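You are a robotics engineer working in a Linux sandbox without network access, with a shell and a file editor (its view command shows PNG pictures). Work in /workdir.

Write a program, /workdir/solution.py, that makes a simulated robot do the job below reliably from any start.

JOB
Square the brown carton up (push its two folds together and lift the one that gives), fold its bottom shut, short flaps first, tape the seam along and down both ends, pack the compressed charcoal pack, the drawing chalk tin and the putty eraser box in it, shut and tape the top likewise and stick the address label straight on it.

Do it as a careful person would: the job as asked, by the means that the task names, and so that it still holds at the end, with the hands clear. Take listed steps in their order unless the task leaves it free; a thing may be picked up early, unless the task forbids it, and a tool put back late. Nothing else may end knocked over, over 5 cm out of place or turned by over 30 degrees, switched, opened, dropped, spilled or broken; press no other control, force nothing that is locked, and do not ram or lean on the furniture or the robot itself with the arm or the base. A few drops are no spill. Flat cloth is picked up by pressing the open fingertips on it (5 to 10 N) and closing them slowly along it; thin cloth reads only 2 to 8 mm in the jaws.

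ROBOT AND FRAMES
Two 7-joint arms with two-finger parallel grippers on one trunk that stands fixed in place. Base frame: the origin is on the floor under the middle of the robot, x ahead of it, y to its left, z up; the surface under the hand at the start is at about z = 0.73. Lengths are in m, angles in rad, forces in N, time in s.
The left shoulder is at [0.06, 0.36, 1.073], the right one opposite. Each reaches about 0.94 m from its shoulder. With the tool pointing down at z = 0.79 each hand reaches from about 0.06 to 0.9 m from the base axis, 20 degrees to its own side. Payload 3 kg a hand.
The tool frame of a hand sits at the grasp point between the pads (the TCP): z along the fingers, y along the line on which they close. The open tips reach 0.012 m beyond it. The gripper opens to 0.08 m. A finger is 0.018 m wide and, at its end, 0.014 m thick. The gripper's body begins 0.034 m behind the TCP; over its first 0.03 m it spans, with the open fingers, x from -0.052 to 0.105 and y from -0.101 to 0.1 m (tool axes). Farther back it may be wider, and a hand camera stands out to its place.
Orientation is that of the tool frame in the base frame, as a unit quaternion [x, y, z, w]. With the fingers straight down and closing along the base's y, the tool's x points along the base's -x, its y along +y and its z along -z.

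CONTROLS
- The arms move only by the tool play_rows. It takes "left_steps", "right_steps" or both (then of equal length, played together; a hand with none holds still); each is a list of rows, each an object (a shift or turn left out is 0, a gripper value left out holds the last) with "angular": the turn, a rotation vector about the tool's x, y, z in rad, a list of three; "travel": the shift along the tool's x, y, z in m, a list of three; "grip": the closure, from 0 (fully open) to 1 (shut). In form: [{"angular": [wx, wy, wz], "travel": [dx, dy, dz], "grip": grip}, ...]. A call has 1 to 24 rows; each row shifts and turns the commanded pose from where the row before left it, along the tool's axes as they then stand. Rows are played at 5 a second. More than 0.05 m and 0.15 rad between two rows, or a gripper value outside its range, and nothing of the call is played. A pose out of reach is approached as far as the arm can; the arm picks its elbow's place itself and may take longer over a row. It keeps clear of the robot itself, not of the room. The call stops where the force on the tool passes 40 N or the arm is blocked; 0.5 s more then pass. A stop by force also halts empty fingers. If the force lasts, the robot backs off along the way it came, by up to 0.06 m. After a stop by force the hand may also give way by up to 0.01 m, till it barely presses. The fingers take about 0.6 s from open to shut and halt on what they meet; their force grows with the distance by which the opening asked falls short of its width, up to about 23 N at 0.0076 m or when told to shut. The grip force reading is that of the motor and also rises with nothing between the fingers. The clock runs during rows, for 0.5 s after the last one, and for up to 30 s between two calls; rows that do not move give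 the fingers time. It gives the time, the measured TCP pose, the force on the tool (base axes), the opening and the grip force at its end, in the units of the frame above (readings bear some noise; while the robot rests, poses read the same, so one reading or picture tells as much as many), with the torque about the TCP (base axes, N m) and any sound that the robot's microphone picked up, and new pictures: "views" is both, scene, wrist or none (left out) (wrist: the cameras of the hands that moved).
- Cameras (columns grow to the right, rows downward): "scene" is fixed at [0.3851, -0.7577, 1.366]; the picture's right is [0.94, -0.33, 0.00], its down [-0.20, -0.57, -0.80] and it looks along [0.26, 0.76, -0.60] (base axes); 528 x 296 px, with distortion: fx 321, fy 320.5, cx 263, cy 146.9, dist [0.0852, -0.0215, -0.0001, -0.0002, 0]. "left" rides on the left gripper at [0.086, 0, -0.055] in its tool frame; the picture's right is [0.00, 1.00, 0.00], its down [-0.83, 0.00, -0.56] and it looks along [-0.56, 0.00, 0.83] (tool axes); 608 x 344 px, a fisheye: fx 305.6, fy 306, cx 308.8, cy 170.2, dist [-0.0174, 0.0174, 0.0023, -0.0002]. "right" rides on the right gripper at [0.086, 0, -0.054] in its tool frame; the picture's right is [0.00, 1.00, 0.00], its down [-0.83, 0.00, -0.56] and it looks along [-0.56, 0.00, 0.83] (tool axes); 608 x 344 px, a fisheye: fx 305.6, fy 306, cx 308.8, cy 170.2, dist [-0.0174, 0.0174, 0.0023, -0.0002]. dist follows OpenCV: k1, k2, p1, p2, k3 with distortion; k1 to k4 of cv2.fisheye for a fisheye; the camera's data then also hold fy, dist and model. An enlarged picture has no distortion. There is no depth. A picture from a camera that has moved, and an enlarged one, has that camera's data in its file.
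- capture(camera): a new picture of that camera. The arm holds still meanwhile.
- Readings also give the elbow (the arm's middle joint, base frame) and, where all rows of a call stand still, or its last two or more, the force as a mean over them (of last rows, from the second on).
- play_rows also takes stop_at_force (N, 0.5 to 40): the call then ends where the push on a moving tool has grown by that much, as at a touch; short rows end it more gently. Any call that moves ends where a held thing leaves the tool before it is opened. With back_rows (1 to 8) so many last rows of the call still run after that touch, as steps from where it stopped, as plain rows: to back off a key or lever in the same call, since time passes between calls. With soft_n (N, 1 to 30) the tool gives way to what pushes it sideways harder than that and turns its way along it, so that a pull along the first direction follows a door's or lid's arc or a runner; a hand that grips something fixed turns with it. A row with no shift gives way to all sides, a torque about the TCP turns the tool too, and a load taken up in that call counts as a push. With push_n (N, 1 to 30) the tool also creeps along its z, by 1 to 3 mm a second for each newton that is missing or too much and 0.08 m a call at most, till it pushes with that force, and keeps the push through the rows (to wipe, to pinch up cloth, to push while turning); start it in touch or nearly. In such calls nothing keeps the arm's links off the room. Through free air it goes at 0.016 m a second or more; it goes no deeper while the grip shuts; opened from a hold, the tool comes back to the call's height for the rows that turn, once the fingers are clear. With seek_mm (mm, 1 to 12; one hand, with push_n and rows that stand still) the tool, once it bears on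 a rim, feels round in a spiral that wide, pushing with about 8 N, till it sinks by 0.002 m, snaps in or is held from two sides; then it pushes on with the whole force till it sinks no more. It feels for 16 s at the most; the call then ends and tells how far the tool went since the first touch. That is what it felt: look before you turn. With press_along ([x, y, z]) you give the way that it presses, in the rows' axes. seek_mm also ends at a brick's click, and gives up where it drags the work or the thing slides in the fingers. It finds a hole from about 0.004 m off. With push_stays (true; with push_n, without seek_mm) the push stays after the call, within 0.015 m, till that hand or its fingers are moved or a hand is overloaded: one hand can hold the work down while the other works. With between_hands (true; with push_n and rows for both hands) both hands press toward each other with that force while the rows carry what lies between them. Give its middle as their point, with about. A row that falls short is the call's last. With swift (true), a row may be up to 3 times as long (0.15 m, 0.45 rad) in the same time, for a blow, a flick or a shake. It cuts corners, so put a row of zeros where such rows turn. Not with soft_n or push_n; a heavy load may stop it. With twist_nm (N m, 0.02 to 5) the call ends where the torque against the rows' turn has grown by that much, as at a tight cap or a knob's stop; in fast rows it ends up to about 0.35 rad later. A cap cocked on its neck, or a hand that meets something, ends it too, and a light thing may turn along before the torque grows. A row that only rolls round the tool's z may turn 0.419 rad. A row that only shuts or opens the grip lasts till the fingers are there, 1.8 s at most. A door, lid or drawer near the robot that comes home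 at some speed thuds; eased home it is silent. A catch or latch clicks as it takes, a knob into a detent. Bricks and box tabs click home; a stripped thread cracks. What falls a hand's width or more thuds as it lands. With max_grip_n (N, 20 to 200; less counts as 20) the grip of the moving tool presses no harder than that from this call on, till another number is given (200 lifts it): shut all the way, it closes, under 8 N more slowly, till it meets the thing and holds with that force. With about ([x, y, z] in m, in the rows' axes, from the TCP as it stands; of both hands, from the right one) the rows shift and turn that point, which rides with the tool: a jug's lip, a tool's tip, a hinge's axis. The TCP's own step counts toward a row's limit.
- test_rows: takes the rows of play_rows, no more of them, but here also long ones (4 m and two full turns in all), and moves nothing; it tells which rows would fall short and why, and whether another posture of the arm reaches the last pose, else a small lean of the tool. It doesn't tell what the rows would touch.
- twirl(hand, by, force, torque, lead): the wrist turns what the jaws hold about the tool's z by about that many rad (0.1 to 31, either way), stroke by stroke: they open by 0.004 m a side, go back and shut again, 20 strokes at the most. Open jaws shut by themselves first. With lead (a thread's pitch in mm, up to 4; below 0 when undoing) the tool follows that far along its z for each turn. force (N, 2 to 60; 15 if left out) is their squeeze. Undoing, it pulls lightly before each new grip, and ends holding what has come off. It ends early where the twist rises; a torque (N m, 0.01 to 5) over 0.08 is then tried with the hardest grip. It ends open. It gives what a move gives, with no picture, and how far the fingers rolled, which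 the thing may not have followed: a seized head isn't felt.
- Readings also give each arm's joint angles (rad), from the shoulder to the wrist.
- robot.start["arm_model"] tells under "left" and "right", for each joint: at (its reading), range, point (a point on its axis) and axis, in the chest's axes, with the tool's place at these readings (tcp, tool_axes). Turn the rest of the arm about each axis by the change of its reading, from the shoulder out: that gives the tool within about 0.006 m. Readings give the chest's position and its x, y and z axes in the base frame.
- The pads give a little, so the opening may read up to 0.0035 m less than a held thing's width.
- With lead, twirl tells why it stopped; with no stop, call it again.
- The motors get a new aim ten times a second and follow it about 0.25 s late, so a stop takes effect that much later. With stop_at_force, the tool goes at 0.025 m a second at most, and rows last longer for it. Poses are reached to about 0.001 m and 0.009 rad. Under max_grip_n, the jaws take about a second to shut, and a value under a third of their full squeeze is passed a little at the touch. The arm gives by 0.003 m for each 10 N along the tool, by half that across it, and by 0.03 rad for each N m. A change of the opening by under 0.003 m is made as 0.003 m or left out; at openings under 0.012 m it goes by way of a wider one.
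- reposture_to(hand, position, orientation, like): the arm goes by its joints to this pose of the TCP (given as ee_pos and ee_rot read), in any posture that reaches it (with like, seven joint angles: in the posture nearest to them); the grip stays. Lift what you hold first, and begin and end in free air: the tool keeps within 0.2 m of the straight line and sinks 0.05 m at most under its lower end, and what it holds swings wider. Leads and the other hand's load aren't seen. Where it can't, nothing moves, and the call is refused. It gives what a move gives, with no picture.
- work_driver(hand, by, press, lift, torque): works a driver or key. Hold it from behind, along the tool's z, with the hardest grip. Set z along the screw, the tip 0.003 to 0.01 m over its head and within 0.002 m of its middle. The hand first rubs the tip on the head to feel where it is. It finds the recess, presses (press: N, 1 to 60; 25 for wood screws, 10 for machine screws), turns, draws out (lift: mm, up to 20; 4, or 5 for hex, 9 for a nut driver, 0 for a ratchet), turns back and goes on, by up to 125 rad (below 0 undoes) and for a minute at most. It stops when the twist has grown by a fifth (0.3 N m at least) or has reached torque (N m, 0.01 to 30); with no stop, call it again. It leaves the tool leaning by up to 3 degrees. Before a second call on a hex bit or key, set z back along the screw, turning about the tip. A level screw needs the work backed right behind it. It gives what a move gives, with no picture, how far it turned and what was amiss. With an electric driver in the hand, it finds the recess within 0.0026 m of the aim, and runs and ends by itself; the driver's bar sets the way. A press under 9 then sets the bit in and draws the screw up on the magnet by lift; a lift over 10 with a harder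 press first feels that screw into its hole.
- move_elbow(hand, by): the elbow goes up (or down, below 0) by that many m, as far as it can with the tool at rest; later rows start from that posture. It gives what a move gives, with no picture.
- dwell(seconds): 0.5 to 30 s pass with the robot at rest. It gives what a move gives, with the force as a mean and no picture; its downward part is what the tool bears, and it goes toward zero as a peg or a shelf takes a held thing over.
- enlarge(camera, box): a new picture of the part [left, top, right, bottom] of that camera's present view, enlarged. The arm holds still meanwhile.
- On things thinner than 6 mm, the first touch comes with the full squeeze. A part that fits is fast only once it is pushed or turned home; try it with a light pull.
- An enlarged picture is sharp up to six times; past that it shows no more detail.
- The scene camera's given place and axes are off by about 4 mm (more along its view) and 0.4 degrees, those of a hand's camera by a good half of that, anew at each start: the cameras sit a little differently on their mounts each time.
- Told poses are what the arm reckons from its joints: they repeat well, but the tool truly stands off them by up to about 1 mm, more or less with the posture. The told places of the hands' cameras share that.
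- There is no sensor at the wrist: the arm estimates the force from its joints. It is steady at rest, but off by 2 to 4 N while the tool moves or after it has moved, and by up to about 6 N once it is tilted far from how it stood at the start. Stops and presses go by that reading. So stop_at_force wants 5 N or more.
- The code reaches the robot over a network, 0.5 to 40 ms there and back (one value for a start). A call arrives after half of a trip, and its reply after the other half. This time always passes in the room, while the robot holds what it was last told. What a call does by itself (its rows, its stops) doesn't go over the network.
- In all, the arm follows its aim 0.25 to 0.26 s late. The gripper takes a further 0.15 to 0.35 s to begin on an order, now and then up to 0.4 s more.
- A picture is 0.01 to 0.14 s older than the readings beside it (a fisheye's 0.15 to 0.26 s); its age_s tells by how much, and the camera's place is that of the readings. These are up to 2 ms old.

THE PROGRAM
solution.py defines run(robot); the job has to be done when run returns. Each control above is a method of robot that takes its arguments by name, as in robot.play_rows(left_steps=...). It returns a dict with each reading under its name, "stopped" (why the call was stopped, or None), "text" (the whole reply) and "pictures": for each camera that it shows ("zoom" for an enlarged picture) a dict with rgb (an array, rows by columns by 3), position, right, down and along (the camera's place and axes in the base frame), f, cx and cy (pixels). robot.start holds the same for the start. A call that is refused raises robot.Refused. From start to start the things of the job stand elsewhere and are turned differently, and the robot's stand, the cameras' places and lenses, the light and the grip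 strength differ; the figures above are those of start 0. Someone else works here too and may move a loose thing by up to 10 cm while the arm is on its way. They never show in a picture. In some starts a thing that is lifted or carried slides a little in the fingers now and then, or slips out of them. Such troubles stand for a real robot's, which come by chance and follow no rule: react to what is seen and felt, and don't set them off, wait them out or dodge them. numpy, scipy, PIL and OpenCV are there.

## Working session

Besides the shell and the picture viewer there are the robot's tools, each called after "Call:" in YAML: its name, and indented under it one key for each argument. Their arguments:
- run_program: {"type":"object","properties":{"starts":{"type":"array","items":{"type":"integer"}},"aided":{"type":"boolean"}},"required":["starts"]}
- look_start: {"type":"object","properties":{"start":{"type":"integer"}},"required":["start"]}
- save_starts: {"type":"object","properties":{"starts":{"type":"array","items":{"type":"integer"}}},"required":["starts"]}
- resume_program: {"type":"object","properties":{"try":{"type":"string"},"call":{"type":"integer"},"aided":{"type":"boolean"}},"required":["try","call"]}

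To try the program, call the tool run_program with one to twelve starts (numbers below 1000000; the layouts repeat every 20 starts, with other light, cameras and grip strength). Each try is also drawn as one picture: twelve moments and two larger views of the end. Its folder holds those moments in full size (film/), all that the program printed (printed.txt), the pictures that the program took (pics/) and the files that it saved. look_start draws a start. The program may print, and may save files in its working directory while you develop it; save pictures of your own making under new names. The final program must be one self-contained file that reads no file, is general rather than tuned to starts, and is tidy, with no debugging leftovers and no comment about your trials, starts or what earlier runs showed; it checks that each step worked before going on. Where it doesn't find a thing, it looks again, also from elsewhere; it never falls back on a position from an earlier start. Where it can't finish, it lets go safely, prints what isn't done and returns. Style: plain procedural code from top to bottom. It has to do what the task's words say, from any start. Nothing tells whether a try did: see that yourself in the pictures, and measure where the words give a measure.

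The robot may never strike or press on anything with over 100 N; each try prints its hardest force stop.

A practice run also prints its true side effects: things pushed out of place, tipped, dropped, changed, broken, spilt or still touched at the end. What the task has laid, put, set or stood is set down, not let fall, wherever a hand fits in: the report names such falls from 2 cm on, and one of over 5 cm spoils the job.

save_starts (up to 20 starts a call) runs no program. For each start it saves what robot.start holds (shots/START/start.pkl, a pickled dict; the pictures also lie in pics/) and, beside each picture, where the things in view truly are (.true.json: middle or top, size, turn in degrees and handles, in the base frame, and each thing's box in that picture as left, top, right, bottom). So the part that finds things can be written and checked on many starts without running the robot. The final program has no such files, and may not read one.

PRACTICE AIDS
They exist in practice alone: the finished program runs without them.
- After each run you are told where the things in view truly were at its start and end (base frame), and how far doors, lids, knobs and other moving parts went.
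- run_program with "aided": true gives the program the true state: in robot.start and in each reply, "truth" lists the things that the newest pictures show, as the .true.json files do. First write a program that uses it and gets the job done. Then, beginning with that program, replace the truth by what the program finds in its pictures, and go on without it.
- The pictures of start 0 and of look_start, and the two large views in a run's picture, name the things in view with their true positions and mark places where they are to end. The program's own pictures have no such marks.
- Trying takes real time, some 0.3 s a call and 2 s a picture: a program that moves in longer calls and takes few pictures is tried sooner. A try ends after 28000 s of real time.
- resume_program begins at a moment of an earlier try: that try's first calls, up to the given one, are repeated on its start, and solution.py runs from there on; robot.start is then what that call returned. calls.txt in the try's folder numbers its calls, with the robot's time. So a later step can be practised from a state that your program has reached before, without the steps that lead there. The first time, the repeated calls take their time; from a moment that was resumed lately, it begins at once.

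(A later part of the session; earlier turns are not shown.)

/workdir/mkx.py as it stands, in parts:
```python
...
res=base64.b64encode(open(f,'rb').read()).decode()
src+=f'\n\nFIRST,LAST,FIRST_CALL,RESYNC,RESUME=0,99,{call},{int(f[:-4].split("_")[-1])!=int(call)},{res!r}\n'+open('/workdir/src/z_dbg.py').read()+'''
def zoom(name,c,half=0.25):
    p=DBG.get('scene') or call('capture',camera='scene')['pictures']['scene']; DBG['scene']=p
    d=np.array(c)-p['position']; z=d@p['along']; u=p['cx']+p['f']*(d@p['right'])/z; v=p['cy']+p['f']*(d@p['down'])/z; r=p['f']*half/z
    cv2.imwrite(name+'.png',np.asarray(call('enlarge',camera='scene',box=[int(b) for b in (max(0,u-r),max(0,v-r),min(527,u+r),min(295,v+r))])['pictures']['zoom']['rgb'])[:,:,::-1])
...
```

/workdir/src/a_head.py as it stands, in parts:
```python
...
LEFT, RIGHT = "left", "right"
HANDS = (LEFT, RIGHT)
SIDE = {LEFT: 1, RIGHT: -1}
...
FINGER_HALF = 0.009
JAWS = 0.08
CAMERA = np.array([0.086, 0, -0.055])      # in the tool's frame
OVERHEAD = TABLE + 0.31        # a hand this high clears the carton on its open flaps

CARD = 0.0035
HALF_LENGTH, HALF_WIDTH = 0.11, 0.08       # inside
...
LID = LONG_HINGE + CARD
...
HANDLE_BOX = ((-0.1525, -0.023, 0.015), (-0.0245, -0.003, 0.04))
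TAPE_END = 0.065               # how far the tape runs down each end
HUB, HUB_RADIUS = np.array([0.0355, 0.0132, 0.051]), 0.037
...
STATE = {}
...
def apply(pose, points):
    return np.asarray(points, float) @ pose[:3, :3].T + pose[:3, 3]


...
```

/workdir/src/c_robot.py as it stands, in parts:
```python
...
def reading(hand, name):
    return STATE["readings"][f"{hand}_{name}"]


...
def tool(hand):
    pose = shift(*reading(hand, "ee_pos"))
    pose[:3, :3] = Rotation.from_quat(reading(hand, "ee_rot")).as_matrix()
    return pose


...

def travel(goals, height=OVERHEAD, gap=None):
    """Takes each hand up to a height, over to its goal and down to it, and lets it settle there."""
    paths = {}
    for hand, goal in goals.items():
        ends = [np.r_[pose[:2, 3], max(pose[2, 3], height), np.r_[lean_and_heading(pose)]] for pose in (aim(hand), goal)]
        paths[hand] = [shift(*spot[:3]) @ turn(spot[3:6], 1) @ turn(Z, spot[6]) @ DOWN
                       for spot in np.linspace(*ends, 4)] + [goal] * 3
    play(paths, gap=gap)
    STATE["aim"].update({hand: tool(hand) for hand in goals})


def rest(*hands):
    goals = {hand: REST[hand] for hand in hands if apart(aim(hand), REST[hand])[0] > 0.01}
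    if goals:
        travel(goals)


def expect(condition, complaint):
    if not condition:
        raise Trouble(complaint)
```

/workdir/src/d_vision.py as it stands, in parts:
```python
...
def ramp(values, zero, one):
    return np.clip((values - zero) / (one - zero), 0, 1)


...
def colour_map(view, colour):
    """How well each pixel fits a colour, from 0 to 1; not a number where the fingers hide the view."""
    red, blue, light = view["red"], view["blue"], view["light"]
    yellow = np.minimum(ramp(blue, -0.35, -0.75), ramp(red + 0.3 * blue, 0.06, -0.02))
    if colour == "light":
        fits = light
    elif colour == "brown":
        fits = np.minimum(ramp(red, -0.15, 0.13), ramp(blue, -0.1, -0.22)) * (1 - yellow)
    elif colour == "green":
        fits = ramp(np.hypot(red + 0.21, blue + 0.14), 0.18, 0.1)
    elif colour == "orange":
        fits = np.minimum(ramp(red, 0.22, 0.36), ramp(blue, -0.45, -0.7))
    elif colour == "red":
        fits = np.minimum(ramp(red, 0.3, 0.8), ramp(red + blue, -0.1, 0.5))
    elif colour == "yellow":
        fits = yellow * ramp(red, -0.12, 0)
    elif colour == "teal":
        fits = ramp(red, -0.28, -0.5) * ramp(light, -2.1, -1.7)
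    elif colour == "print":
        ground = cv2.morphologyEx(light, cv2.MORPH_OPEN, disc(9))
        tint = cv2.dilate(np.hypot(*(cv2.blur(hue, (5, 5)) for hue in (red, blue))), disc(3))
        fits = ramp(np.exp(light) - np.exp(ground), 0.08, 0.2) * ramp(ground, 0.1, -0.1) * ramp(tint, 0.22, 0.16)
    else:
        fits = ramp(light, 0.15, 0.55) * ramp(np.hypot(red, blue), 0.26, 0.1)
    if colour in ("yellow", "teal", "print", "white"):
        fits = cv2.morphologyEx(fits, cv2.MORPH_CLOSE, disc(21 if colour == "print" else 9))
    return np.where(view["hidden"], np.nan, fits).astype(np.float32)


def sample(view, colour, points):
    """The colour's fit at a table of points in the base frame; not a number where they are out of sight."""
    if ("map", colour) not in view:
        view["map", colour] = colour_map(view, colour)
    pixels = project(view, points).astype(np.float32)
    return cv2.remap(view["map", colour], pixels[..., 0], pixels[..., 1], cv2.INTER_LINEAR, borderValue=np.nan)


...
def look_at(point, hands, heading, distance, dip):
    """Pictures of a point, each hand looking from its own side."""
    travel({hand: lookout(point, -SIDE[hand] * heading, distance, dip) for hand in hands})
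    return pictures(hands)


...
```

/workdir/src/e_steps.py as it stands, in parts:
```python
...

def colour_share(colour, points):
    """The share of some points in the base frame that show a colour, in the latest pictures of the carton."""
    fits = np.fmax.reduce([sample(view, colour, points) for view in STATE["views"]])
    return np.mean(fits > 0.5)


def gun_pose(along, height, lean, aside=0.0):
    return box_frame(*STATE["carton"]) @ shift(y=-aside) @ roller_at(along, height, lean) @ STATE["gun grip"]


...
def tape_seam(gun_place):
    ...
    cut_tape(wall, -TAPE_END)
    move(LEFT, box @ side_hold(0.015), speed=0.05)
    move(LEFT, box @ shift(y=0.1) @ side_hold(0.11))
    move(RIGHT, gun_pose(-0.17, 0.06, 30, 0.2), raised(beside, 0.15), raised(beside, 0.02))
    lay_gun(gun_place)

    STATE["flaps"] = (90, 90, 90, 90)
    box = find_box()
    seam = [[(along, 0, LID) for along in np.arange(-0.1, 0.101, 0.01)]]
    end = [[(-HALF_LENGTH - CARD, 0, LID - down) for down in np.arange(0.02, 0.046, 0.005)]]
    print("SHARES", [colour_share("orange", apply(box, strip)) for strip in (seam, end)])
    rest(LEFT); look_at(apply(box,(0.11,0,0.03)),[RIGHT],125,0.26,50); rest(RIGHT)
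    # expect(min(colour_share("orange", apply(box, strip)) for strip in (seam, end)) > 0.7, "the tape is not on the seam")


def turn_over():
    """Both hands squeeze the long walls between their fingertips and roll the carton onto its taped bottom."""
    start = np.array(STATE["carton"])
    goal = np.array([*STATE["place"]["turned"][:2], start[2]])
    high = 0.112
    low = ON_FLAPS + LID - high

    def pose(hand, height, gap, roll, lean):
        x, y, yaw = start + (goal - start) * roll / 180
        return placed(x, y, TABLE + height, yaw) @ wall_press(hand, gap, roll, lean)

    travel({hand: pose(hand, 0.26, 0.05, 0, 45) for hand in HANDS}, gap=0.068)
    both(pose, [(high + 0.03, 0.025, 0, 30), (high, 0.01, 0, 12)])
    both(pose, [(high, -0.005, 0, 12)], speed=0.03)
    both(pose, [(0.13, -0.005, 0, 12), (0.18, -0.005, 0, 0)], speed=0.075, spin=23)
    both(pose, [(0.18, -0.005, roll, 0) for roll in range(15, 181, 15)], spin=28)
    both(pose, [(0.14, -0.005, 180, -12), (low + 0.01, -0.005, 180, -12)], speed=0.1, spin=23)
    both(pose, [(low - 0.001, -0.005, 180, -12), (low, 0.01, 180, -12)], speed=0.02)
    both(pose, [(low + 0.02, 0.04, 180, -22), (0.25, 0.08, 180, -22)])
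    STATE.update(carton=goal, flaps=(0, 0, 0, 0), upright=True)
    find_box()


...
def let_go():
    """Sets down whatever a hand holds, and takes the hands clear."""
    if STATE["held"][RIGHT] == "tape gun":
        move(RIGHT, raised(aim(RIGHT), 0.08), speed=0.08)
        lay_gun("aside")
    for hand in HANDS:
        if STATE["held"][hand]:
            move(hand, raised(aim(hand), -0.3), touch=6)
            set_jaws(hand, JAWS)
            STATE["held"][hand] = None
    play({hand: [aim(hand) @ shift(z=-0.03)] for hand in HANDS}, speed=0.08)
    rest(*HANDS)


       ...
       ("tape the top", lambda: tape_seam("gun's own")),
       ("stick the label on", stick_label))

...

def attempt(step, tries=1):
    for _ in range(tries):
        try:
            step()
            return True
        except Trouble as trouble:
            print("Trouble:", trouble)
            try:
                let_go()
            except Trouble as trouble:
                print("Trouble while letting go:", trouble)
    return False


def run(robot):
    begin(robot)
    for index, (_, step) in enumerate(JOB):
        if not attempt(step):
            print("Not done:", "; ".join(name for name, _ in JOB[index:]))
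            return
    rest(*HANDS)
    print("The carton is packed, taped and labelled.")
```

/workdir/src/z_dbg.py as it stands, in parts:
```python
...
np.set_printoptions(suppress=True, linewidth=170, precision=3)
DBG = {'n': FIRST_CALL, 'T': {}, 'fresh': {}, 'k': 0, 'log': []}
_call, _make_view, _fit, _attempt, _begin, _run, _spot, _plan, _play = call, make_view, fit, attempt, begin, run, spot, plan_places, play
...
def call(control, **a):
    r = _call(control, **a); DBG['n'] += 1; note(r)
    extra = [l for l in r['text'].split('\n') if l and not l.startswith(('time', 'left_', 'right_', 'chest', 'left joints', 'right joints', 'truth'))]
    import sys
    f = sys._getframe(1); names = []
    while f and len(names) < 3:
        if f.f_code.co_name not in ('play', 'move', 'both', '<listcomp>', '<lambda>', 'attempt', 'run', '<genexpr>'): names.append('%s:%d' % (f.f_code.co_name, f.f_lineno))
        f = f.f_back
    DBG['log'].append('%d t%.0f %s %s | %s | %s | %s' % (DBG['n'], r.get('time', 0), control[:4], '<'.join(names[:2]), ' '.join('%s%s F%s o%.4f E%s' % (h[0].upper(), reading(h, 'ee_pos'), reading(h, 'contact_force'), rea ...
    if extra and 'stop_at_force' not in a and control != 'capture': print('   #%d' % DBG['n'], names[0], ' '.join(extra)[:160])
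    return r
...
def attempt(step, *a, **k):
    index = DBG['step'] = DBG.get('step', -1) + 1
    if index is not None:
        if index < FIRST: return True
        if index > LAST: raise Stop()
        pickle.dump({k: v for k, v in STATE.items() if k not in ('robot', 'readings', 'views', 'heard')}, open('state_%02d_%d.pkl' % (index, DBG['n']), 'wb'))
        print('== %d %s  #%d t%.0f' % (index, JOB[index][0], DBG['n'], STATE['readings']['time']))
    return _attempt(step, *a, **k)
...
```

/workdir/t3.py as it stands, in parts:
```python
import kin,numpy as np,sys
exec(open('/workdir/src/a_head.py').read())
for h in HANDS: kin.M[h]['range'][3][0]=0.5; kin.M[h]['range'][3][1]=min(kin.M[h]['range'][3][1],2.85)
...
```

```bash
cd /workdir
sed -i 's/^TAPE_END = 0.065 /TAPE_END = 0.046 /' src/a_head.py
python3 - <<'EOF'
p='src/c_robot.py'; s=open(p).read()
s=s.replace('''def travel(goals, height=OVERHEAD, gap=None):
    """Takes each hand up to a height, over to its goal and down to it, and lets it settle there."""
    paths = {}
    for hand, goal in goals.items():
''','''def lift_elbow(hand):
    """Brings an elbow that has swung out back up, where it is clear of the room and of the other arm."""
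    shoulder = np.array(STATE["robot"].start["arm_model"][hand]["point"][0]) + reading("chest", "position")
    arm = apply(tool(hand), (0, 0, -WRIST)) - shoulder
    arm /= np.linalg.norm(arm)
    bend = reading(hand, "elbow") - shoulder
    bend -= (bend @ arm) * arm
    drop = np.linalg.norm(bend) * np.hypot(*arm[:2]) - bend[2]
    if drop > 0.03:
        try:
            call("move_elbow", hand=hand, by=float(drop))
        except STATE["robot"].Refused:
            pass


def travel(goals, height=OVERHEAD, gap=None):
    """Takes each hand up to a height, over to its goal and down to it, and lets it settle there."""
    paths = {}
    for hand, goal in goals.items():
        lift_elbow(hand)
''').replace('''    shoulder = np.array(STATE["robot"].start["arm_model"][hand]["point"][0]) + reading("chest", "position")
''','''    shoulder = np.add(STATE["readings"]["chest position"], (0.06, SIDE[hand] * 0.36, 0))
''')
s=s.replace('''        travel(goals)
''','''        travel(goals)
        for hand in goals:
            lift_elbow(hand)
''')
open(p,'w').write(s)
p='src/a_head.py'; s=open(p).read()
s=s.replace('JAWS = 0.08\n','JAWS = 0.08\nWRIST = 0.207                  # behind the TCP\n')
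open(p,'w').write(s)
p='src/d_vision.py'; s=open(p).read()
s=s.replace('''    if colour == "light":
        fits = light
''','''    if colour in ("light", "blue"):
        fits = view[colour]
''').replace('''    elif colour == "orange":
        fits = np.minimum(ramp(red, 0.22, 0.36), ramp(blue, -0.45, -0.7))
''','')
open(p,'w').write(s)
p='src/e_steps.py'; s=open(p).read()
a=s.index('def colour_share'); b=s.index('def gun_pose')
s=s[:a]+'''def taped_share(box, points):
    """The share of some points on the carton's middle line that are more orange than the card beside them."""
    gains = []
    for view in STATE["views"]:
        middle, left, right = sample(view, "blue", apply(box, [np.add(points, (0, aside, 0)) for aside in (0, 0.045, -0.045)]))
        gains.append((left + right) / 2 - middle)
    return np.mean(np.fmax.reduce(gains) > 0.1)


'''+s[b:]
a=s.index('    seam = [[(along'); b=s.index('def turn_over')
s=s[:a]+'''    seam = [(along, 0, LID) for along in np.arange(-0.1, 0.101, 0.01)]
    end = [(-HALF_LENGTH - CARD, 0, LID - down) for down in np.arange(0.012, 0.036, 0.003)]
    print("SHARES", [taped_share(box, strip) for strip in (seam, end)])
    rest(LEFT); look_at(apply(box,(0.11,0,0.03)),[RIGHT],125,0.26,50); rest(RIGHT)
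    expect(min(taped_share(box, strip) for strip in (seam, end)) > 0.9, "the tape does not cover the seam and its end")


'''+s[b:]
s=s.replace('def attempt(step, tries=1)','def attempt(step, tries=2)')
s=s.replace('''("stick the label on", stick_label))''','''("stick the label on", stick_label),
       ("take the hands clear", lambda: rest(*HANDS)))''').replace('''    rest(*HANDS)
    print("The carton is''','''    print("The carton is''')
open(p,'w').write(s)
p='src/z_dbg.py'; s=open(p).read()
s=s.replace("DBG = {'n'","""import builtins
_dbgf = open('dbg.txt', 'w')
def print(*a):
    t = ' '.join(str(x) for x in a); _dbgf.write(t + '\\n'); _dbgf.flush()
    if t.startswith(('Trouble', 'Not done', 'The carton is', 'Traceback', 'end #', '!')): builtins.print(('[%s #%d] ' % (DBG.get('step'), DBG['n']) + t)[:900 if t.startswith('Traceback') else 170])
DBG = {'n'""")
s=s.replace("if control == 'dwell' or h + '_steps' in a)","if control == 'dwell' or h + '_steps' in a or a.get('hand') == h)")
open(p,'w').write(s)
p='mkx.py'; s=open(p).read()
s=s.replace("'''\ndef zoom","'''\nprint=builtins.print\ndef zoom")
open(p,'w').write(s)
EOF
python3 mk.py
```

```text
(no output)
```

Call:
run_program:
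  starts: [2,6,7,8,9,11]
  aided: true

```text
start 2: the program ran to its end; ended at 204 s after 103 calls; force stops 2, the hardest at 48 N; side effects: none; picture: runs/071_start2/film.png
truly, at the start (base frame, m): brown carton middle [0.698, -0.082, 0.732], turned -92.0 degrees; compressed charcoal pack middle [0.607, 0.13, 0.76], turned 88.0 degrees; brown carton inside top [0.658, -0.081, 0.813], turned -92.0 degrees; drawing chalk tin middle [0.696, 0.112, 0.759], turned 88.0 degrees; putty eraser box middle [0.69, 0.227, 0.765], turned 178.0 degrees; address label middle [0.818, 0.123, 0.805], turned -85.0 degrees; brown carton back bottom flap middle [0.607, -0.24, 0.741], turned to 0.0 degrees (shut 90.0, open 0.0); brown carton right bottom flap middle [0.61, -0.27, 0.735], turned to -0.0 degrees (shut 90.0, open 0.0); brown carton front bottom flap middle [0.611, -0.08, 0.732], turned to 0.0 degrees (shut 90.0, open 0.0); brown carton left bottom flap middle [0.616, -0.05, 0.738], turned to 0.0 degrees (shut 90.0, open 0.0); order board middle [0.653, 0.158, 0.746], turned 88.0 degrees; brown carton back wall middle [0.693, -0.242, 0.741], turned to 178.0 degrees (shut 90.0, open 0.0); brown carton right wall middle [0.693, -0.272, 0.735], turned to 2.0 degrees (shut 90.0, open 0.0); brown carton left wall middle [0.699, -0.052, 0.738], turned to 2.0 degrees (shut 90.0, open 0.0); brown carton back top flap middle [0.78, -0.244, 0.741], turned to 0.0 degrees (shut 90.0, open 0.0); brown carton right top flap middle [0.775, -0.274, 0.735], turned to -0.0 degrees (shut 90.0, open 0.0)
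truly, at the end (base frame, m): brown carton middle [0.654, -0.257, 0.856], turned -2.0 degrees; compressed charcoal pack middle [0.607, 0.13, 0.76], turned 88.0 degrees; brown carton inside top [0.656, -0.175, 0.896], turned -2.0 degrees; drawing chalk tin middle [0.696, 0.112, 0.759], turned 88.0 degrees; putty eraser box middle [0.69, 0.227, 0.765], turned 178.0 degrees; address label middle [0.818, 0.123, 0.805], turned -85.0 degrees; brown carton back bottom flap middle [0.658, -0.1, 0.942], turned to 8.7 degrees (shut 90.0, open 0.0); brown carton back wall middle [0.659, -0.094, 0.856], turned to 90.1 degrees (shut 90.0, open 0.0); order board middle [0.653, 0.158, 0.746], turned 88.0 degrees; brown carton front bottom flap middle [0.654, -0.251, 0.942], turned to 9.3 degrees (shut 90.0, open 0.0); brown carton left bottom flap middle [0.585, -0.173, 0.897], turned to 91.1 degrees (shut 90.0, open 0.0); brown carton left wall middle [0.544, -0.172, 0.856], turned to 89.9 degrees (shut 90.0, open 0.0); red tape gun middle [0.716, -0.675, 0.759], turned 0.0 degrees
truly, parts that move: brown carton back bottom flap turns from 90 (shut) to 0 (open) degrees: 0 at the start, -2.3 to 22.6 on the way, 8.7 at the end; brown carton right bottom flap turns from 90 (shut) to 0 (open) degrees: -0 at the start, -0 to 136.4 on the way, 81.9 at the end; brown carton front bottom flap turns from 90 (shut) to 0 (open) degrees: 0 at the start, 0 to 23.3 on the way, 9.3 at the end; brown carton left bottom flap turns from 90 (shut) to 0 (open) degrees: 0 at the start, 0 to 151.3 on the way, 91.1 at the end; brown carton back wall turns from 90 (shut) to 0 (open) degrees: 178 at the start, 45 to 178 on the way, 90.1 at the end; brown carton right wall turns from 90 (shut) to 0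 (open) degrees: 2 at the start, 2 to 135 on the way, 89.9 at the end; brown carton left wall turns from 90 (shut) to 0 (open) degrees: 2 at the start, 2 to 135 on the way, 89.9 at the end; brown carton back top flap turns from 90 (shut) to 0 (open) degrees: 0 at the start, -0.4 to 0.7 on the way, -0.4 at the end
[6 #93] Trouble: stopped in row 20 (right hand): the force on the tool passed its limit at 44 N (the readings are from after the stop); the commanded pose is now the meas
[6 #101] Trouble: stopped in row 19 (left hand): the force on the tool passed its limit at 48 N (the readings are from after the stop); the commanded pose is now the meas
[6 #103] Not done: fold the bottom's long flaps; tape the bottom; turn the carton over; open the top; pack the charcoal pack; pack the chalk tin; pack the eraser box; fol
[6 #103] end #103 t204 cpu 8

start 6: the program ran to its end; ended at 188 s after 98 calls; force stops 0; side effects: none; picture: runs/071_start6/film.png
truly, at the start (base frame, m): brown carton middle [0.562, -0.218, 0.732], turned -10.0 degrees; compressed charcoal pack middle [0.501, 0.088, 0.76], turned 84.0 degrees; brown carton inside top [0.555, -0.257, 0.813], turned -10.0 degrees; drawing chalk tin middle [0.589, 0.064, 0.759], turned 84.0 degrees; putty eraser box middle [0.59, 0.179, 0.765], turned 174.0 degrees; address label middle [0.724, 0.109, 0.805], turned -96.0 degrees; order board middle [0.548, 0.113, 0.746], turned 84.0 degrees; brown carton left bottom flap middle [0.518, -0.294, 0.738], turned to 0.0 degrees (shut 90.0, open 0.0); brown carton left wall middle [0.532, -0.213, 0.738], turned to 2.0 degrees (shut 90.0, open 0.0); brown carton front bottom flap middle [0.547, -0.303, 0.732], turned to 0.0 degrees (shut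 90.0, open 0.0); label feeder middle [0.75, 0.106, 0.767], turned -96.0 degrees; brown carton left top flap middle [0.546, -0.132, 0.738], turned to 0.0 degrees (shut 90.0, open 0.0); brown carton front top flap middle [0.576, -0.133, 0.732], turned to 0.0 degrees (shut 90.0, open 0.0); brown carton back bottom flap middle [0.705, -0.33, 0.741], turned to 0.0 degrees (shut 90.0, open 0.0); brown carton back wall middle [0.719, -0.245, 0.741], turned to 178.0 degrees (shut 90.0, open 0.0)
truly, at the end (base frame, m): brown carton middle [0.535, -0.222, 0.856], turned -40.0 degrees; compressed charcoal pack middle [0.501, 0.088, 0.76], turned 84.0 degrees; brown carton inside top [0.587, -0.159, 0.896], turned -40.0 degrees; drawing chalk tin middle [0.589, 0.064, 0.759], turned 84.0 degrees; putty eraser box middle [0.59, 0.179, 0.765], turned 174.0 degrees; address label middle [0.724, 0.109, 0.805], turned -96.0 degrees; brown carton front bottom flap middle [0.535, -0.221, 0.943], turned to 0.1 degrees (shut 90.0, open 0.0); brown carton left bottom flap middle [0.533, -0.114, 0.898], turned to 90.8 degrees (shut 90.0, open 0.0); brown carton right bottom flap middle [0.643, -0.205, 0.903], turned to 83.2 degrees (shut 90.0, open 0.0); brown carton back bottom flap middle [0.641, -0.097, 0.943], turned to -0.1 degrees (shut 90.0, open 0.0); brown carton left wall middle [0.502, -0.088, 0.856], turned to 89.2 degrees (shut 90.0, open 0.0); brown carton right wall middle [0.674, -0.231, 0.856], turned to 89.2 degrees (shut 90.0, open 0.0); brown carton back wall middle [0.641, -0.097, 0.856], turned to 90.8 degrees (shut 90.0, open 0.0); brown carton front top flap middle [0.535, -0.221, 0.77], turned to 0.8 degrees (shut 90.0, open 0.0); brown carton left top flap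 middle [0.502, -0.088, 0.774], turned to 0.0 degrees (shut 90.0, open 0.0); brown carton right top flap middle [0.674, -0.231, 0.774], turned to 0.0 degrees (shut 90.0, open 0.0)
truly, parts that move: brown carton left bottom flap turns from 90 (shut) to 0 (open) degrees: 0 at the start, 0 to 150.6 on the way, 90.8 at the end; brown carton left wall turns from 90 (shut) to 0 (open) degrees: 2 at the start, 2 to 135 on the way, 89.2 at the end; brown carton front bottom flap turns from 90 (shut) to 0 (open) degrees: 0 at the start, 0 to 0.1 on the way, 0.1 at the end; brown carton left top flap turns from 90 (shut) to 0 (open) degrees: 0 at the start, 0 to 0 on the way, 0 at the end; brown carton front top flap turns from 90 (shut) to 0 (open) degrees: 0 at the start, 0 to 0.8 on the way, 0.8 at the end; brown carton back bottom flap turns from 90 (shut) to 0 (open) degrees: 0 at the start, -2.3 to 0.3 on the way, -0.1 at the end; brown carton back wall turns from 90 (shut) to 0 (open) degrees: 178 at the start, 45 to 178 on the way, 90.8 at the end; brown carton back top flap turns from 90 (shut) to 0 (open) degrees: 0 at the start, 0 to 0.9 on the way, 0.4 at the end
[6 #92] Trouble: stopped in row 6 (left hand): the arm was blocked (forearm on something outside); the commanded pose is now the measured one
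[6 #93] Trouble while letting go: stopped in row 2 (left hand): the arm was blocked (forearm on something outside); the commanded pose is now the measured one
[6 #97] Trouble: stopped in row 8 (left hand): the arm was blocked (forearm on something outside); the commanded pose is now the measured one
[6 #98] Trouble while letting go: stopped in row 2 (left hand): the arm was blocked (forearm on something outside); the commanded pose is now the measured one
[6 #98] Not done: fold the bottom's long flaps; tape the bottom; turn the carton over; open the top; pack the charcoal pack; pack the chalk tin; pack the eraser box; fold
[6 #98] end #98 t188 cpu 9

start 7: the program ran to its end; ended at 109 s after 58 calls; force stops 1, the hardest at 50 N; side effects: none; picture: runs/071_start7/film.png
truly, at the start (base frame, m): brown carton middle [0.543, -0.155, 0.732], turned -90.0 degrees; compressed charcoal pack middle [0.552, 0.13, 0.76], turned -90.0 degrees; brown carton inside top [0.503, -0.155, 0.813], turned -90.0 degrees; drawing chalk tin middle [0.462, 0.145, 0.759], turned -90.0 degrees; putty eraser box middle [0.472, 0.03, 0.765], turned 0.0 degrees; address label middle [0.66, 0.09, 0.805], turned -90.0 degrees; order board middle [0.507, 0.1, 0.746], turned -90.0 degrees; brown carton back wall middle [0.543, -0.315, 0.741], turned to 178.0 degrees (shut 90.0, open 0.0); brown carton back top flap middle [0.629, -0.315, 0.741], turned to 0.0 degrees (shut 90.0, open 0.0); brown carton right wall middle [0.543, -0.345, 0.735], turned to 2.0 degrees (shut 90.0, open 0.0); brown carton right top flap middle [0.626, -0.345, 0.735], turned to -0.0 degrees (shut 90.0, open 0.0); label feeder middle [0.686, 0.09, 0.767], turned -90.0 degrees; brown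 carton back bottom flap middle [0.457, -0.315, 0.741], turned to 0.0 degrees (shut 90.0, open 0.0); brown carton right bottom flap middle [0.461, -0.345, 0.735], turned to -0.0 degrees (shut 90.0, open 0.0); brown carton front top flap middle [0.629, -0.155, 0.732], turned to 0.0 degrees (shut 90.0, open 0.0); brown carton left wall middle [0.543, -0.125, 0.738], turned to 2.0 degrees (shut 90.0, open 0.0)
truly, at the end (base frame, m): brown carton middle [0.621, -0.186, 0.732], turned -90.0 degrees; compressed charcoal pack middle [0.552, 0.13, 0.76], turned -90.0 degrees; brown carton inside top [0.581, -0.186, 0.813], turned -90.0 degrees; drawing chalk tin middle [0.462, 0.145, 0.759], turned -90.0 degrees; putty eraser box middle [0.472, 0.03, 0.765], turned 0.0 degrees; address label middle [0.66, 0.09, 0.805], turned -90.0 degrees; order board middle [0.507, 0.1, 0.746], turned -90.0 degrees; red tape gun middle [0.568, -0.73, 0.759], turned 0.0 degrees; label feeder middle [0.686, 0.09, 0.767], turned -90.0 degrees; brown carton back bottom flap middle [0.534, -0.346, 0.741], turned to 0.4 degrees (shut 90.0, open 0.0)
truly, parts that move: brown carton back wall turns from 90 (shut) to 0 (open) degrees: 178 at the start, 169.8 to 178 on the way, 178 at the end; brown carton back top flap turns from 90 (shut) to 0 (open) degrees: 0 at the start, 0 to 0 on the way, 0 at the end; brown carton right wall turns from 90 (shut) to 0 (open) degrees: 2 at the start, 2 to 10.2 on the way, 2 at the end; brown carton right top flap turns from 90 (shut) to 0 (open) degrees: -0 at the start, -0 to -0 on the way, -0 at the end; brown carton back bottom flap turns from 90 (shut) to 0 (open) degrees: 0 at the start, 0 to 0.4 on the way, 0.4 at the end; brown carton right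 bottom flap turns from 90 (shut) to 0 (open) degrees: -0 at the start, -0 to -0 on the way, -0 at the end; brown carton front top flap turns from 90 (shut) to 0 (open) degrees: 0 at the start, 0 to 0.1 on the way, 0 at the end; brown carton left wall turns from 90 (shut) to 0 (open) degrees: 2 at the start, 2 to 10.2 on the way, 2 at the end
[3 #52] Trouble: stopped in row 10 (right hand): the force on the tool passed its limit at 50 N (the readings are from after the stop); the commanded pose is now the meas
[3 #56] Trouble: a hand met something beside the flat carton
[3 #58] Not done: square the carton up; stand the carton on end; fold the bottom's short flaps; fold the bottom's long flaps; tape the bottom; turn the carton over; open 
[3 #58] end #58 t108 cpu 5

start 8: the program ran to its end; ended at 170 s after 88 calls; force stops 0; side effects: none; picture: runs/071_start8/film.png
truly, at the start (base frame, m): brown carton middle [0.643, -0.155, 0.732], turned -90.0 degrees; compressed charcoal pack middle [0.654, 0.12, 0.76], turned -95.0 degrees; brown carton inside top [0.603, -0.155, 0.813], turned -90.0 degrees; drawing chalk tin middle [0.565, 0.142, 0.759], turned -95.0 degrees; putty eraser box middle [0.566, 0.027, 0.765], turned -5.0 degrees; address label middle [0.775, 0.032, 0.805], turned -104.0 degrees; brown carton back bottom flap middle [0.557, -0.315, 0.741], turned to 0.0 degrees (shut 90.0, open 0.0); brown carton front bottom flap middle [0.557, -0.155, 0.732], turned to 0.0 degrees (shut 90.0, open 0.0); brown carton right bottom flap middle [0.561, -0.345, 0.735], turned to -0.0 degrees (shut 90.0, open 0.0); brown carton left bottom flap middle [0.561, -0.125, 0.738], turned to 0.0 degrees (shut 90.0, open 0.0); order board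 middle [0.606, 0.094, 0.746], turned -95.0 degrees; brown carton back wall middle [0.643, -0.315, 0.741], turned to 178.0 degrees (shut 90.0, open 0.0); brown carton left wall middle [0.643, -0.125, 0.738], turned to 2.0 degrees (shut 90.0, open 0.0); brown carton back top flap middle [0.729, -0.315, 0.741], turned to 0.0 degrees (shut 90.0, open 0.0); brown carton front top flap middle [0.729, -0.155, 0.732], turned to 0.0 degrees (shut 90.0, open 0.0); brown carton left top flap middle [0.725, -0.125, 0.738], turned to 0.0 degrees (shut 90.0, open 0.0)
truly, at the end (base frame, m): brown carton middle [0.537, -0.241, 0.856], turned -40.0 degrees; compressed charcoal pack middle [0.654, 0.12, 0.76], turned -95.0 degrees; brown carton inside top [0.589, -0.178, 0.896], turned -40.0 degrees; drawing chalk tin middle [0.565, 0.142, 0.759], turned -95.0 degrees; putty eraser box middle [0.566, 0.027, 0.765], turned -5.0 degrees; address label middle [0.775, 0.032, 0.805], turned -104.0 degrees; brown carton front bottom flap middle [0.537, -0.241, 0.943], turned to 0.1 degrees (shut 90.0, open 0.0); brown carton right bottom flap middle [0.645, -0.224, 0.903], turned to 83.4 degrees (shut 90.0, open 0.0); brown carton left bottom flap middle [0.535, -0.133, 0.897], turned to 91.5 degrees (shut 90.0, open 0.0); brown carton back bottom flap middle [0.642, -0.116, 0.943], turned to 0.2 degrees (shut 90.0, open 0.0); brown carton left wall middle [0.504, -0.106, 0.856], turned to 89.7 degrees (shut 90.0, open 0.0); brown carton right wall middle [0.676, -0.25, 0.856], turned to 89.7 degrees (shut 90.0, open 0.0); brown carton back wall middle [0.642, -0.116, 0.856], turned to 90.3 degrees (shut 90.0, open 0.0); brown carton front top flap middle [0.537, -0.24, 0.77], turned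 to 0.6 degrees (shut 90.0, open 0.0); brown carton left top flap middle [0.504, -0.106, 0.774], turned to -0.0 degrees (shut 90.0, open 0.0); brown carton right top flap middle [0.676, -0.25, 0.774], turned to 0.0 degrees (shut 90.0, open 0.0)
truly, parts that move: brown carton back bottom flap turns from 90 (shut) to 0 (open) degrees: 0 at the start, -2.3 to 0.2 on the way, 0.2 at the end; brown carton front bottom flap turns from 90 (shut) to 0 (open) degrees: 0 at the start, 0 to 0.1 on the way, 0.1 at the end; brown carton right bottom flap turns from 90 (shut) to 0 (open) degrees: -0 at the start, -0 to 138.6 on the way, 83.4 at the end; brown carton left bottom flap turns from 90 (shut) to 0 (open) degrees: 0 at the start, 0 to 151.5 on the way, 91.5 at the end; brown carton back wall turns from 90 (shut) to 0 (open) degrees: 178 at the start, 45 to 178 on the way, 90.3 at the end; brown carton left wall turns from 90 (shut) to 0 (open) degrees: 2 at the start, 2 to 135 on the way, 89.7 at the end; brown carton back top flap turns from 90 (shut) to 0 (open) degrees: 0 at the start, 0 to 0.5 on the way, 0.3 at the end; brown carton front top flap turns from 90 (shut) to 0 (open) degrees: 0 at the start, 0 to 0.6 on the way, 0.6 at the end
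[6 #82] Trouble: stopped in row 10 (left hand): the arm was blocked (forearm on something outside); the commanded pose is now the measured one
[6 #83] Trouble while letting go: stopped in row 2 (left hand): the arm was blocked (forearm on something outside); the commanded pose is now the measured one
[6 #87] Trouble: stopped in row 12 (left hand): the arm was blocked; the commanded pose is now the measured one
[6 #88] Trouble while letting go: stopped in row 2 (left hand): the arm was blocked (forearm on something outside); the commanded pose is now the measured one
[6 #88] Not done: fold the bottom's long flaps; tape the bottom; turn the carton over; open the top; pack the charcoal pack; pack the chalk tin; pack the eraser box; fold
[6 #88] end #88 t170 cpu 7

start 9: the program ran to its end; ended at 389 s after 194 calls; force stops 0; side effects: none; picture: runs/071_start9/film.png
truly, at the start (base frame, m): brown carton middle [0.593, -0.055, 0.732], turned -90.0 degrees; compressed charcoal pack middle [0.596, 0.223, 0.76], turned -84.0 degrees; brown carton inside top [0.553, -0.055, 0.813], turned -90.0 degrees; drawing chalk tin middle [0.505, 0.229, 0.759], turned -84.0 degrees; putty eraser box middle [0.527, 0.115, 0.765], turned 6.0 degrees; address label middle [0.729, 0.216, 0.805], turned -63.0 degrees; brown carton back wall middle [0.593, -0.215, 0.741], turned to 178.0 degrees (shut 90.0, open 0.0); brown carton back bottom flap middle [0.507, -0.215, 0.741], turned to 0.0 degrees (shut 90.0, open 0.0); brown carton left wall middle [0.593, -0.025, 0.738], turned to 2.0 degrees (shut 90.0, open 0.0); brown carton front bottom flap middle [0.507, -0.055, 0.732], turned to 0.0 degrees (shut 90.0, open 0.0); brown carton right wall middle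 [0.593, -0.245, 0.735], turned to 2.0 degrees (shut 90.0, open 0.0); brown carton back top flap middle [0.679, -0.215, 0.741], turned to 0.0 degrees (shut 90.0, open 0.0); brown carton left bottom flap middle [0.511, -0.025, 0.738], turned to 0.0 degrees (shut 90.0, open 0.0); brown carton right bottom flap middle [0.511, -0.245, 0.735], turned to -0.0 degrees (shut 90.0, open 0.0); brown carton front top flap middle [0.679, -0.055, 0.732], turned to 0.0 degrees (shut 90.0, open 0.0); brown carton left top flap middle [0.675, -0.025, 0.738], turned to 0.0 degrees (shut 90.0, open 0.0)
truly, at the end (base frame, m): brown carton middle [0.54, -0.224, 0.777], turned 140.0 degrees; compressed charcoal pack middle [0.567, 0.216, 0.76], turned -88.0 degrees; brown carton inside top [0.593, -0.162, 0.738], turned 140.0 degrees; drawing chalk tin middle [0.505, 0.229, 0.759], turned -84.0 degrees; putty eraser box middle [0.527, 0.115, 0.765], turned 6.0 degrees; address label middle [0.729, 0.216, 0.805], turned -63.0 degrees; brown carton right top flap middle [0.506, -0.088, 0.86], turned to -0.0 degrees (shut 90.0, open 0.0); order board middle [0.554, 0.188, 0.746], turned -84.0 degrees; red tape gun middle [0.617, -0.656, 0.759], turned 0.0 degrees; brown carton back top flap middle [0.662, -0.073, 0.85], turned to -48.5 degrees (shut 90.0, open 0.0); brown carton right wall middle [0.506, -0.088, 0.777], turned to 88.1 degrees (shut 90.0, open 0.0); brown carton front top flap middle [0.521, -0.248, 0.85], turned to -49.1 degrees (shut 90.0, open 0.0); label feeder middle [0.752, 0.228, 0.767], turned -63.0 degrees; brown carton back wall middle [0.643, -0.096, 0.777], turned to 91.9 degrees (shut 90.0, open 0.0)
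truly, parts that move: brown carton back wall turns from 90 (shut) to 0 (open) degrees: 178 at the start, 45 to 178 on the way, 91.9 at the end; brown carton back bottom flap turns from 90 (shut) to 0 (open) degrees: 0 at the start, -2.3 to 90.3 on the way, 90.1 at the end; brown carton left wall turns from 90 (shut) to 0 (open) degrees: 2 at the start, 2 to 135 on the way, 88.1 at the end; brown carton front bottom flap turns from 90 (shut) to 0 (open) degrees: 0 at the start, 0 to 90.3 on the way, 90.2 at the end; brown carton right wall turns from 90 (shut) to 0 (open) degrees: 2 at the start, 2 to 135 on the way, 88.1 at the end; brown carton back top flap turns from 90 (shut) to 0 (open) degrees: 0 at the start, -84.4 to 1.2 on the way, -48.5 at the end; brown carton left bottom flap turns from 90 (shut) to 0 (open) degrees: 0 at the start, 0 to 145.3 on the way, 89.9 at the end; brown carton right bottom flap turns from 90 (shut) to 0 (open) degrees: -0 at the start, -0 to 144.4 on the way, 89.9 at the end
[10 #184] Trouble: the hand met something over the charcoal pack
[10 #192] Trouble: the hand met something over the charcoal pack
[10 #194] Not done: pack the charcoal pack; pack the chalk tin; pack the eraser box; fold the top's short flaps; fold the top's long flaps; tape the top; stick the label 
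[10 #194] end #194 t389 cpu 11

start 11: the program ran to its end; ended at 247 s after 123 calls; force stops 0; side effects: parcel back bottom is still touched; parcel front bottom is still touched; picture: runs/071_start11/film.png
truly, at the start (base frame, m): brown carton middle [0.593, -0.155, 0.732], turned -90.0 degrees; compressed charcoal pack middle [0.589, 0.136, 0.76], turned -89.0 degrees; brown carton inside top [0.553, -0.155, 0.813], turned -90.0 degrees; drawing chalk tin middle [0.499, 0.151, 0.759], turned -89.0 degrees; putty eraser box middle [0.51, 0.036, 0.765], turned 1.0 degrees; address label middle [0.699, 0.033, 0.805], turned -86.0 degrees; brown carton back wall middle [0.593, -0.315, 0.741], turned to 178.0 degrees (shut 90.0, open 0.0); order board middle [0.544, 0.106, 0.746], turned -89.0 degrees; brown carton back top flap middle [0.679, -0.315, 0.741], turned to 0.0 degrees (shut 90.0, open 0.0); brown carton right wall middle [0.593, -0.345, 0.735], turned to 2.0 degrees (shut 90.0, open 0.0); brown carton right top flap middle [0.675, -0.345, 0.735], turned to -0.0 degrees (shut 90.0, open 0.0); brown carton back bottom flap middle [0.507, -0.315, 0.741], turned to 0.0 degrees (shut 90.0, open 0.0); brown carton right bottom flap middle [0.511, -0.345, 0.735], turned to -0.0 degrees (shut 90.0, open 0.0); label feeder middle [0.725, 0.035, 0.767], turned -86.0 degrees; red tape gun middle [0.661, -0.531, 0.759], turned 23.0 degrees; brown carton front top flap middle [0.679, -0.155, 0.732], turned to 0.0 degrees (shut 90.0, open 0.0)
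truly, at the end (base frame, m): brown carton middle [0.608, -0.322, 0.856], turned -1.0 degrees; compressed charcoal pack middle [0.589, 0.136, 0.76], turned -89.0 degrees; brown carton inside top [0.609, -0.24, 0.896], turned -1.0 degrees; drawing chalk tin middle [0.499, 0.151, 0.759], turned -89.0 degrees; putty eraser box middle [0.51, 0.036, 0.765], turned 1.0 degrees; address label middle [0.699, 0.033, 0.805], turned -86.0 degrees; brown carton left bottom flap middle [0.54, -0.241, 0.898], turned to 89.6 degrees (shut 90.0, open 0.0); brown carton front bottom flap middle [0.609, -0.282, 0.904], turned to 87.5 degrees (shut 90.0, open 0.0); brown carton back bottom flap middle [0.614, -0.199, 0.904], turned to 87.8 degrees (shut 90.0, open 0.0); brown carton left wall middle [0.5, -0.239, 0.856], turned to 88.2 degrees (shut 90.0, open 0.0); brown carton back wall middle [0.615, -0.159, 0.856], turned to 91.8 degrees (shut 90.0, open 0.0); brown carton right bottom flap middle [0.683, -0.24, 0.898], turned to 89.6 degrees (shut 90.0, open 0.0); brown carton left top flap middle [0.5, -0.239, 0.774], turned to -0.0 degrees (shut 90.0, open 0.0); brown carton right wall middle [0.723, -0.241, 0.856], turned to 88.2 degrees (shut 90.0, open 0.0); brown carton front top flap middle [0.608, -0.322, 0.77], turned to 0.9 degrees (shut 90.0, open 0.0); brown carton back top flap middle [0.615, -0.159, 0.77], turned to 0.9 degrees (shut 90.0, open 0.0)
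truly, parts that move: brown carton back wall turns from 90 (shut) to 0 (open) degrees: 178 at the start, 45 to 178 on the way, 91.8 at the end; brown carton back top flap turns from 90 (shut) to 0 (open) degrees: 0 at the start, 0 to 1.2 on the way, 0.9 at the end; brown carton right wall turns from 90 (shut) to 0 (open) degrees: 2 at the start, 2 to 135 on the way, 88.2 at the end; brown carton right top flap turns from 90 (shut) to 0 (open) degrees: -0 at the start, -0 to -0 on the way, 0 at the end; brown carton back bottom flap turns from 90 (shut) to 0 (open) degrees: 0 at the start, -2.3 to 90.3 on the way, 87.8 at the end; brown carton right bottom flap turns from 90 (shut) to 0 (open) degrees: -0 at the start, -0 to 146.2 on the way, 89.6 at the end; brown carton front top flap turns from 90 (shut) to 0 (open) degrees: 0 at the start, 0 to 1.3 on the way, 0.9 at the end; brown carton left bottom flap turns from 90 (shut) to 0 (open) degrees: 0 at the start, 0 to 144.1 on the way, 89.6 at the end
[7 #109] Trouble: stopped in row 4 (right hand): the held thing left the tool; the commanded pose is now the measured one
[7 #122] Trouble: a pose is out of reach
[7 #123] Trouble while letting go: a pose is out of reach
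[7 #123] Not done: tape the bottom; turn the carton over; open the top; pack the charcoal pack; pack the chalk tin; pack the eraser box; fold the top's short flaps; fold 
[7 #123] end #123 t247 cpu 9
```

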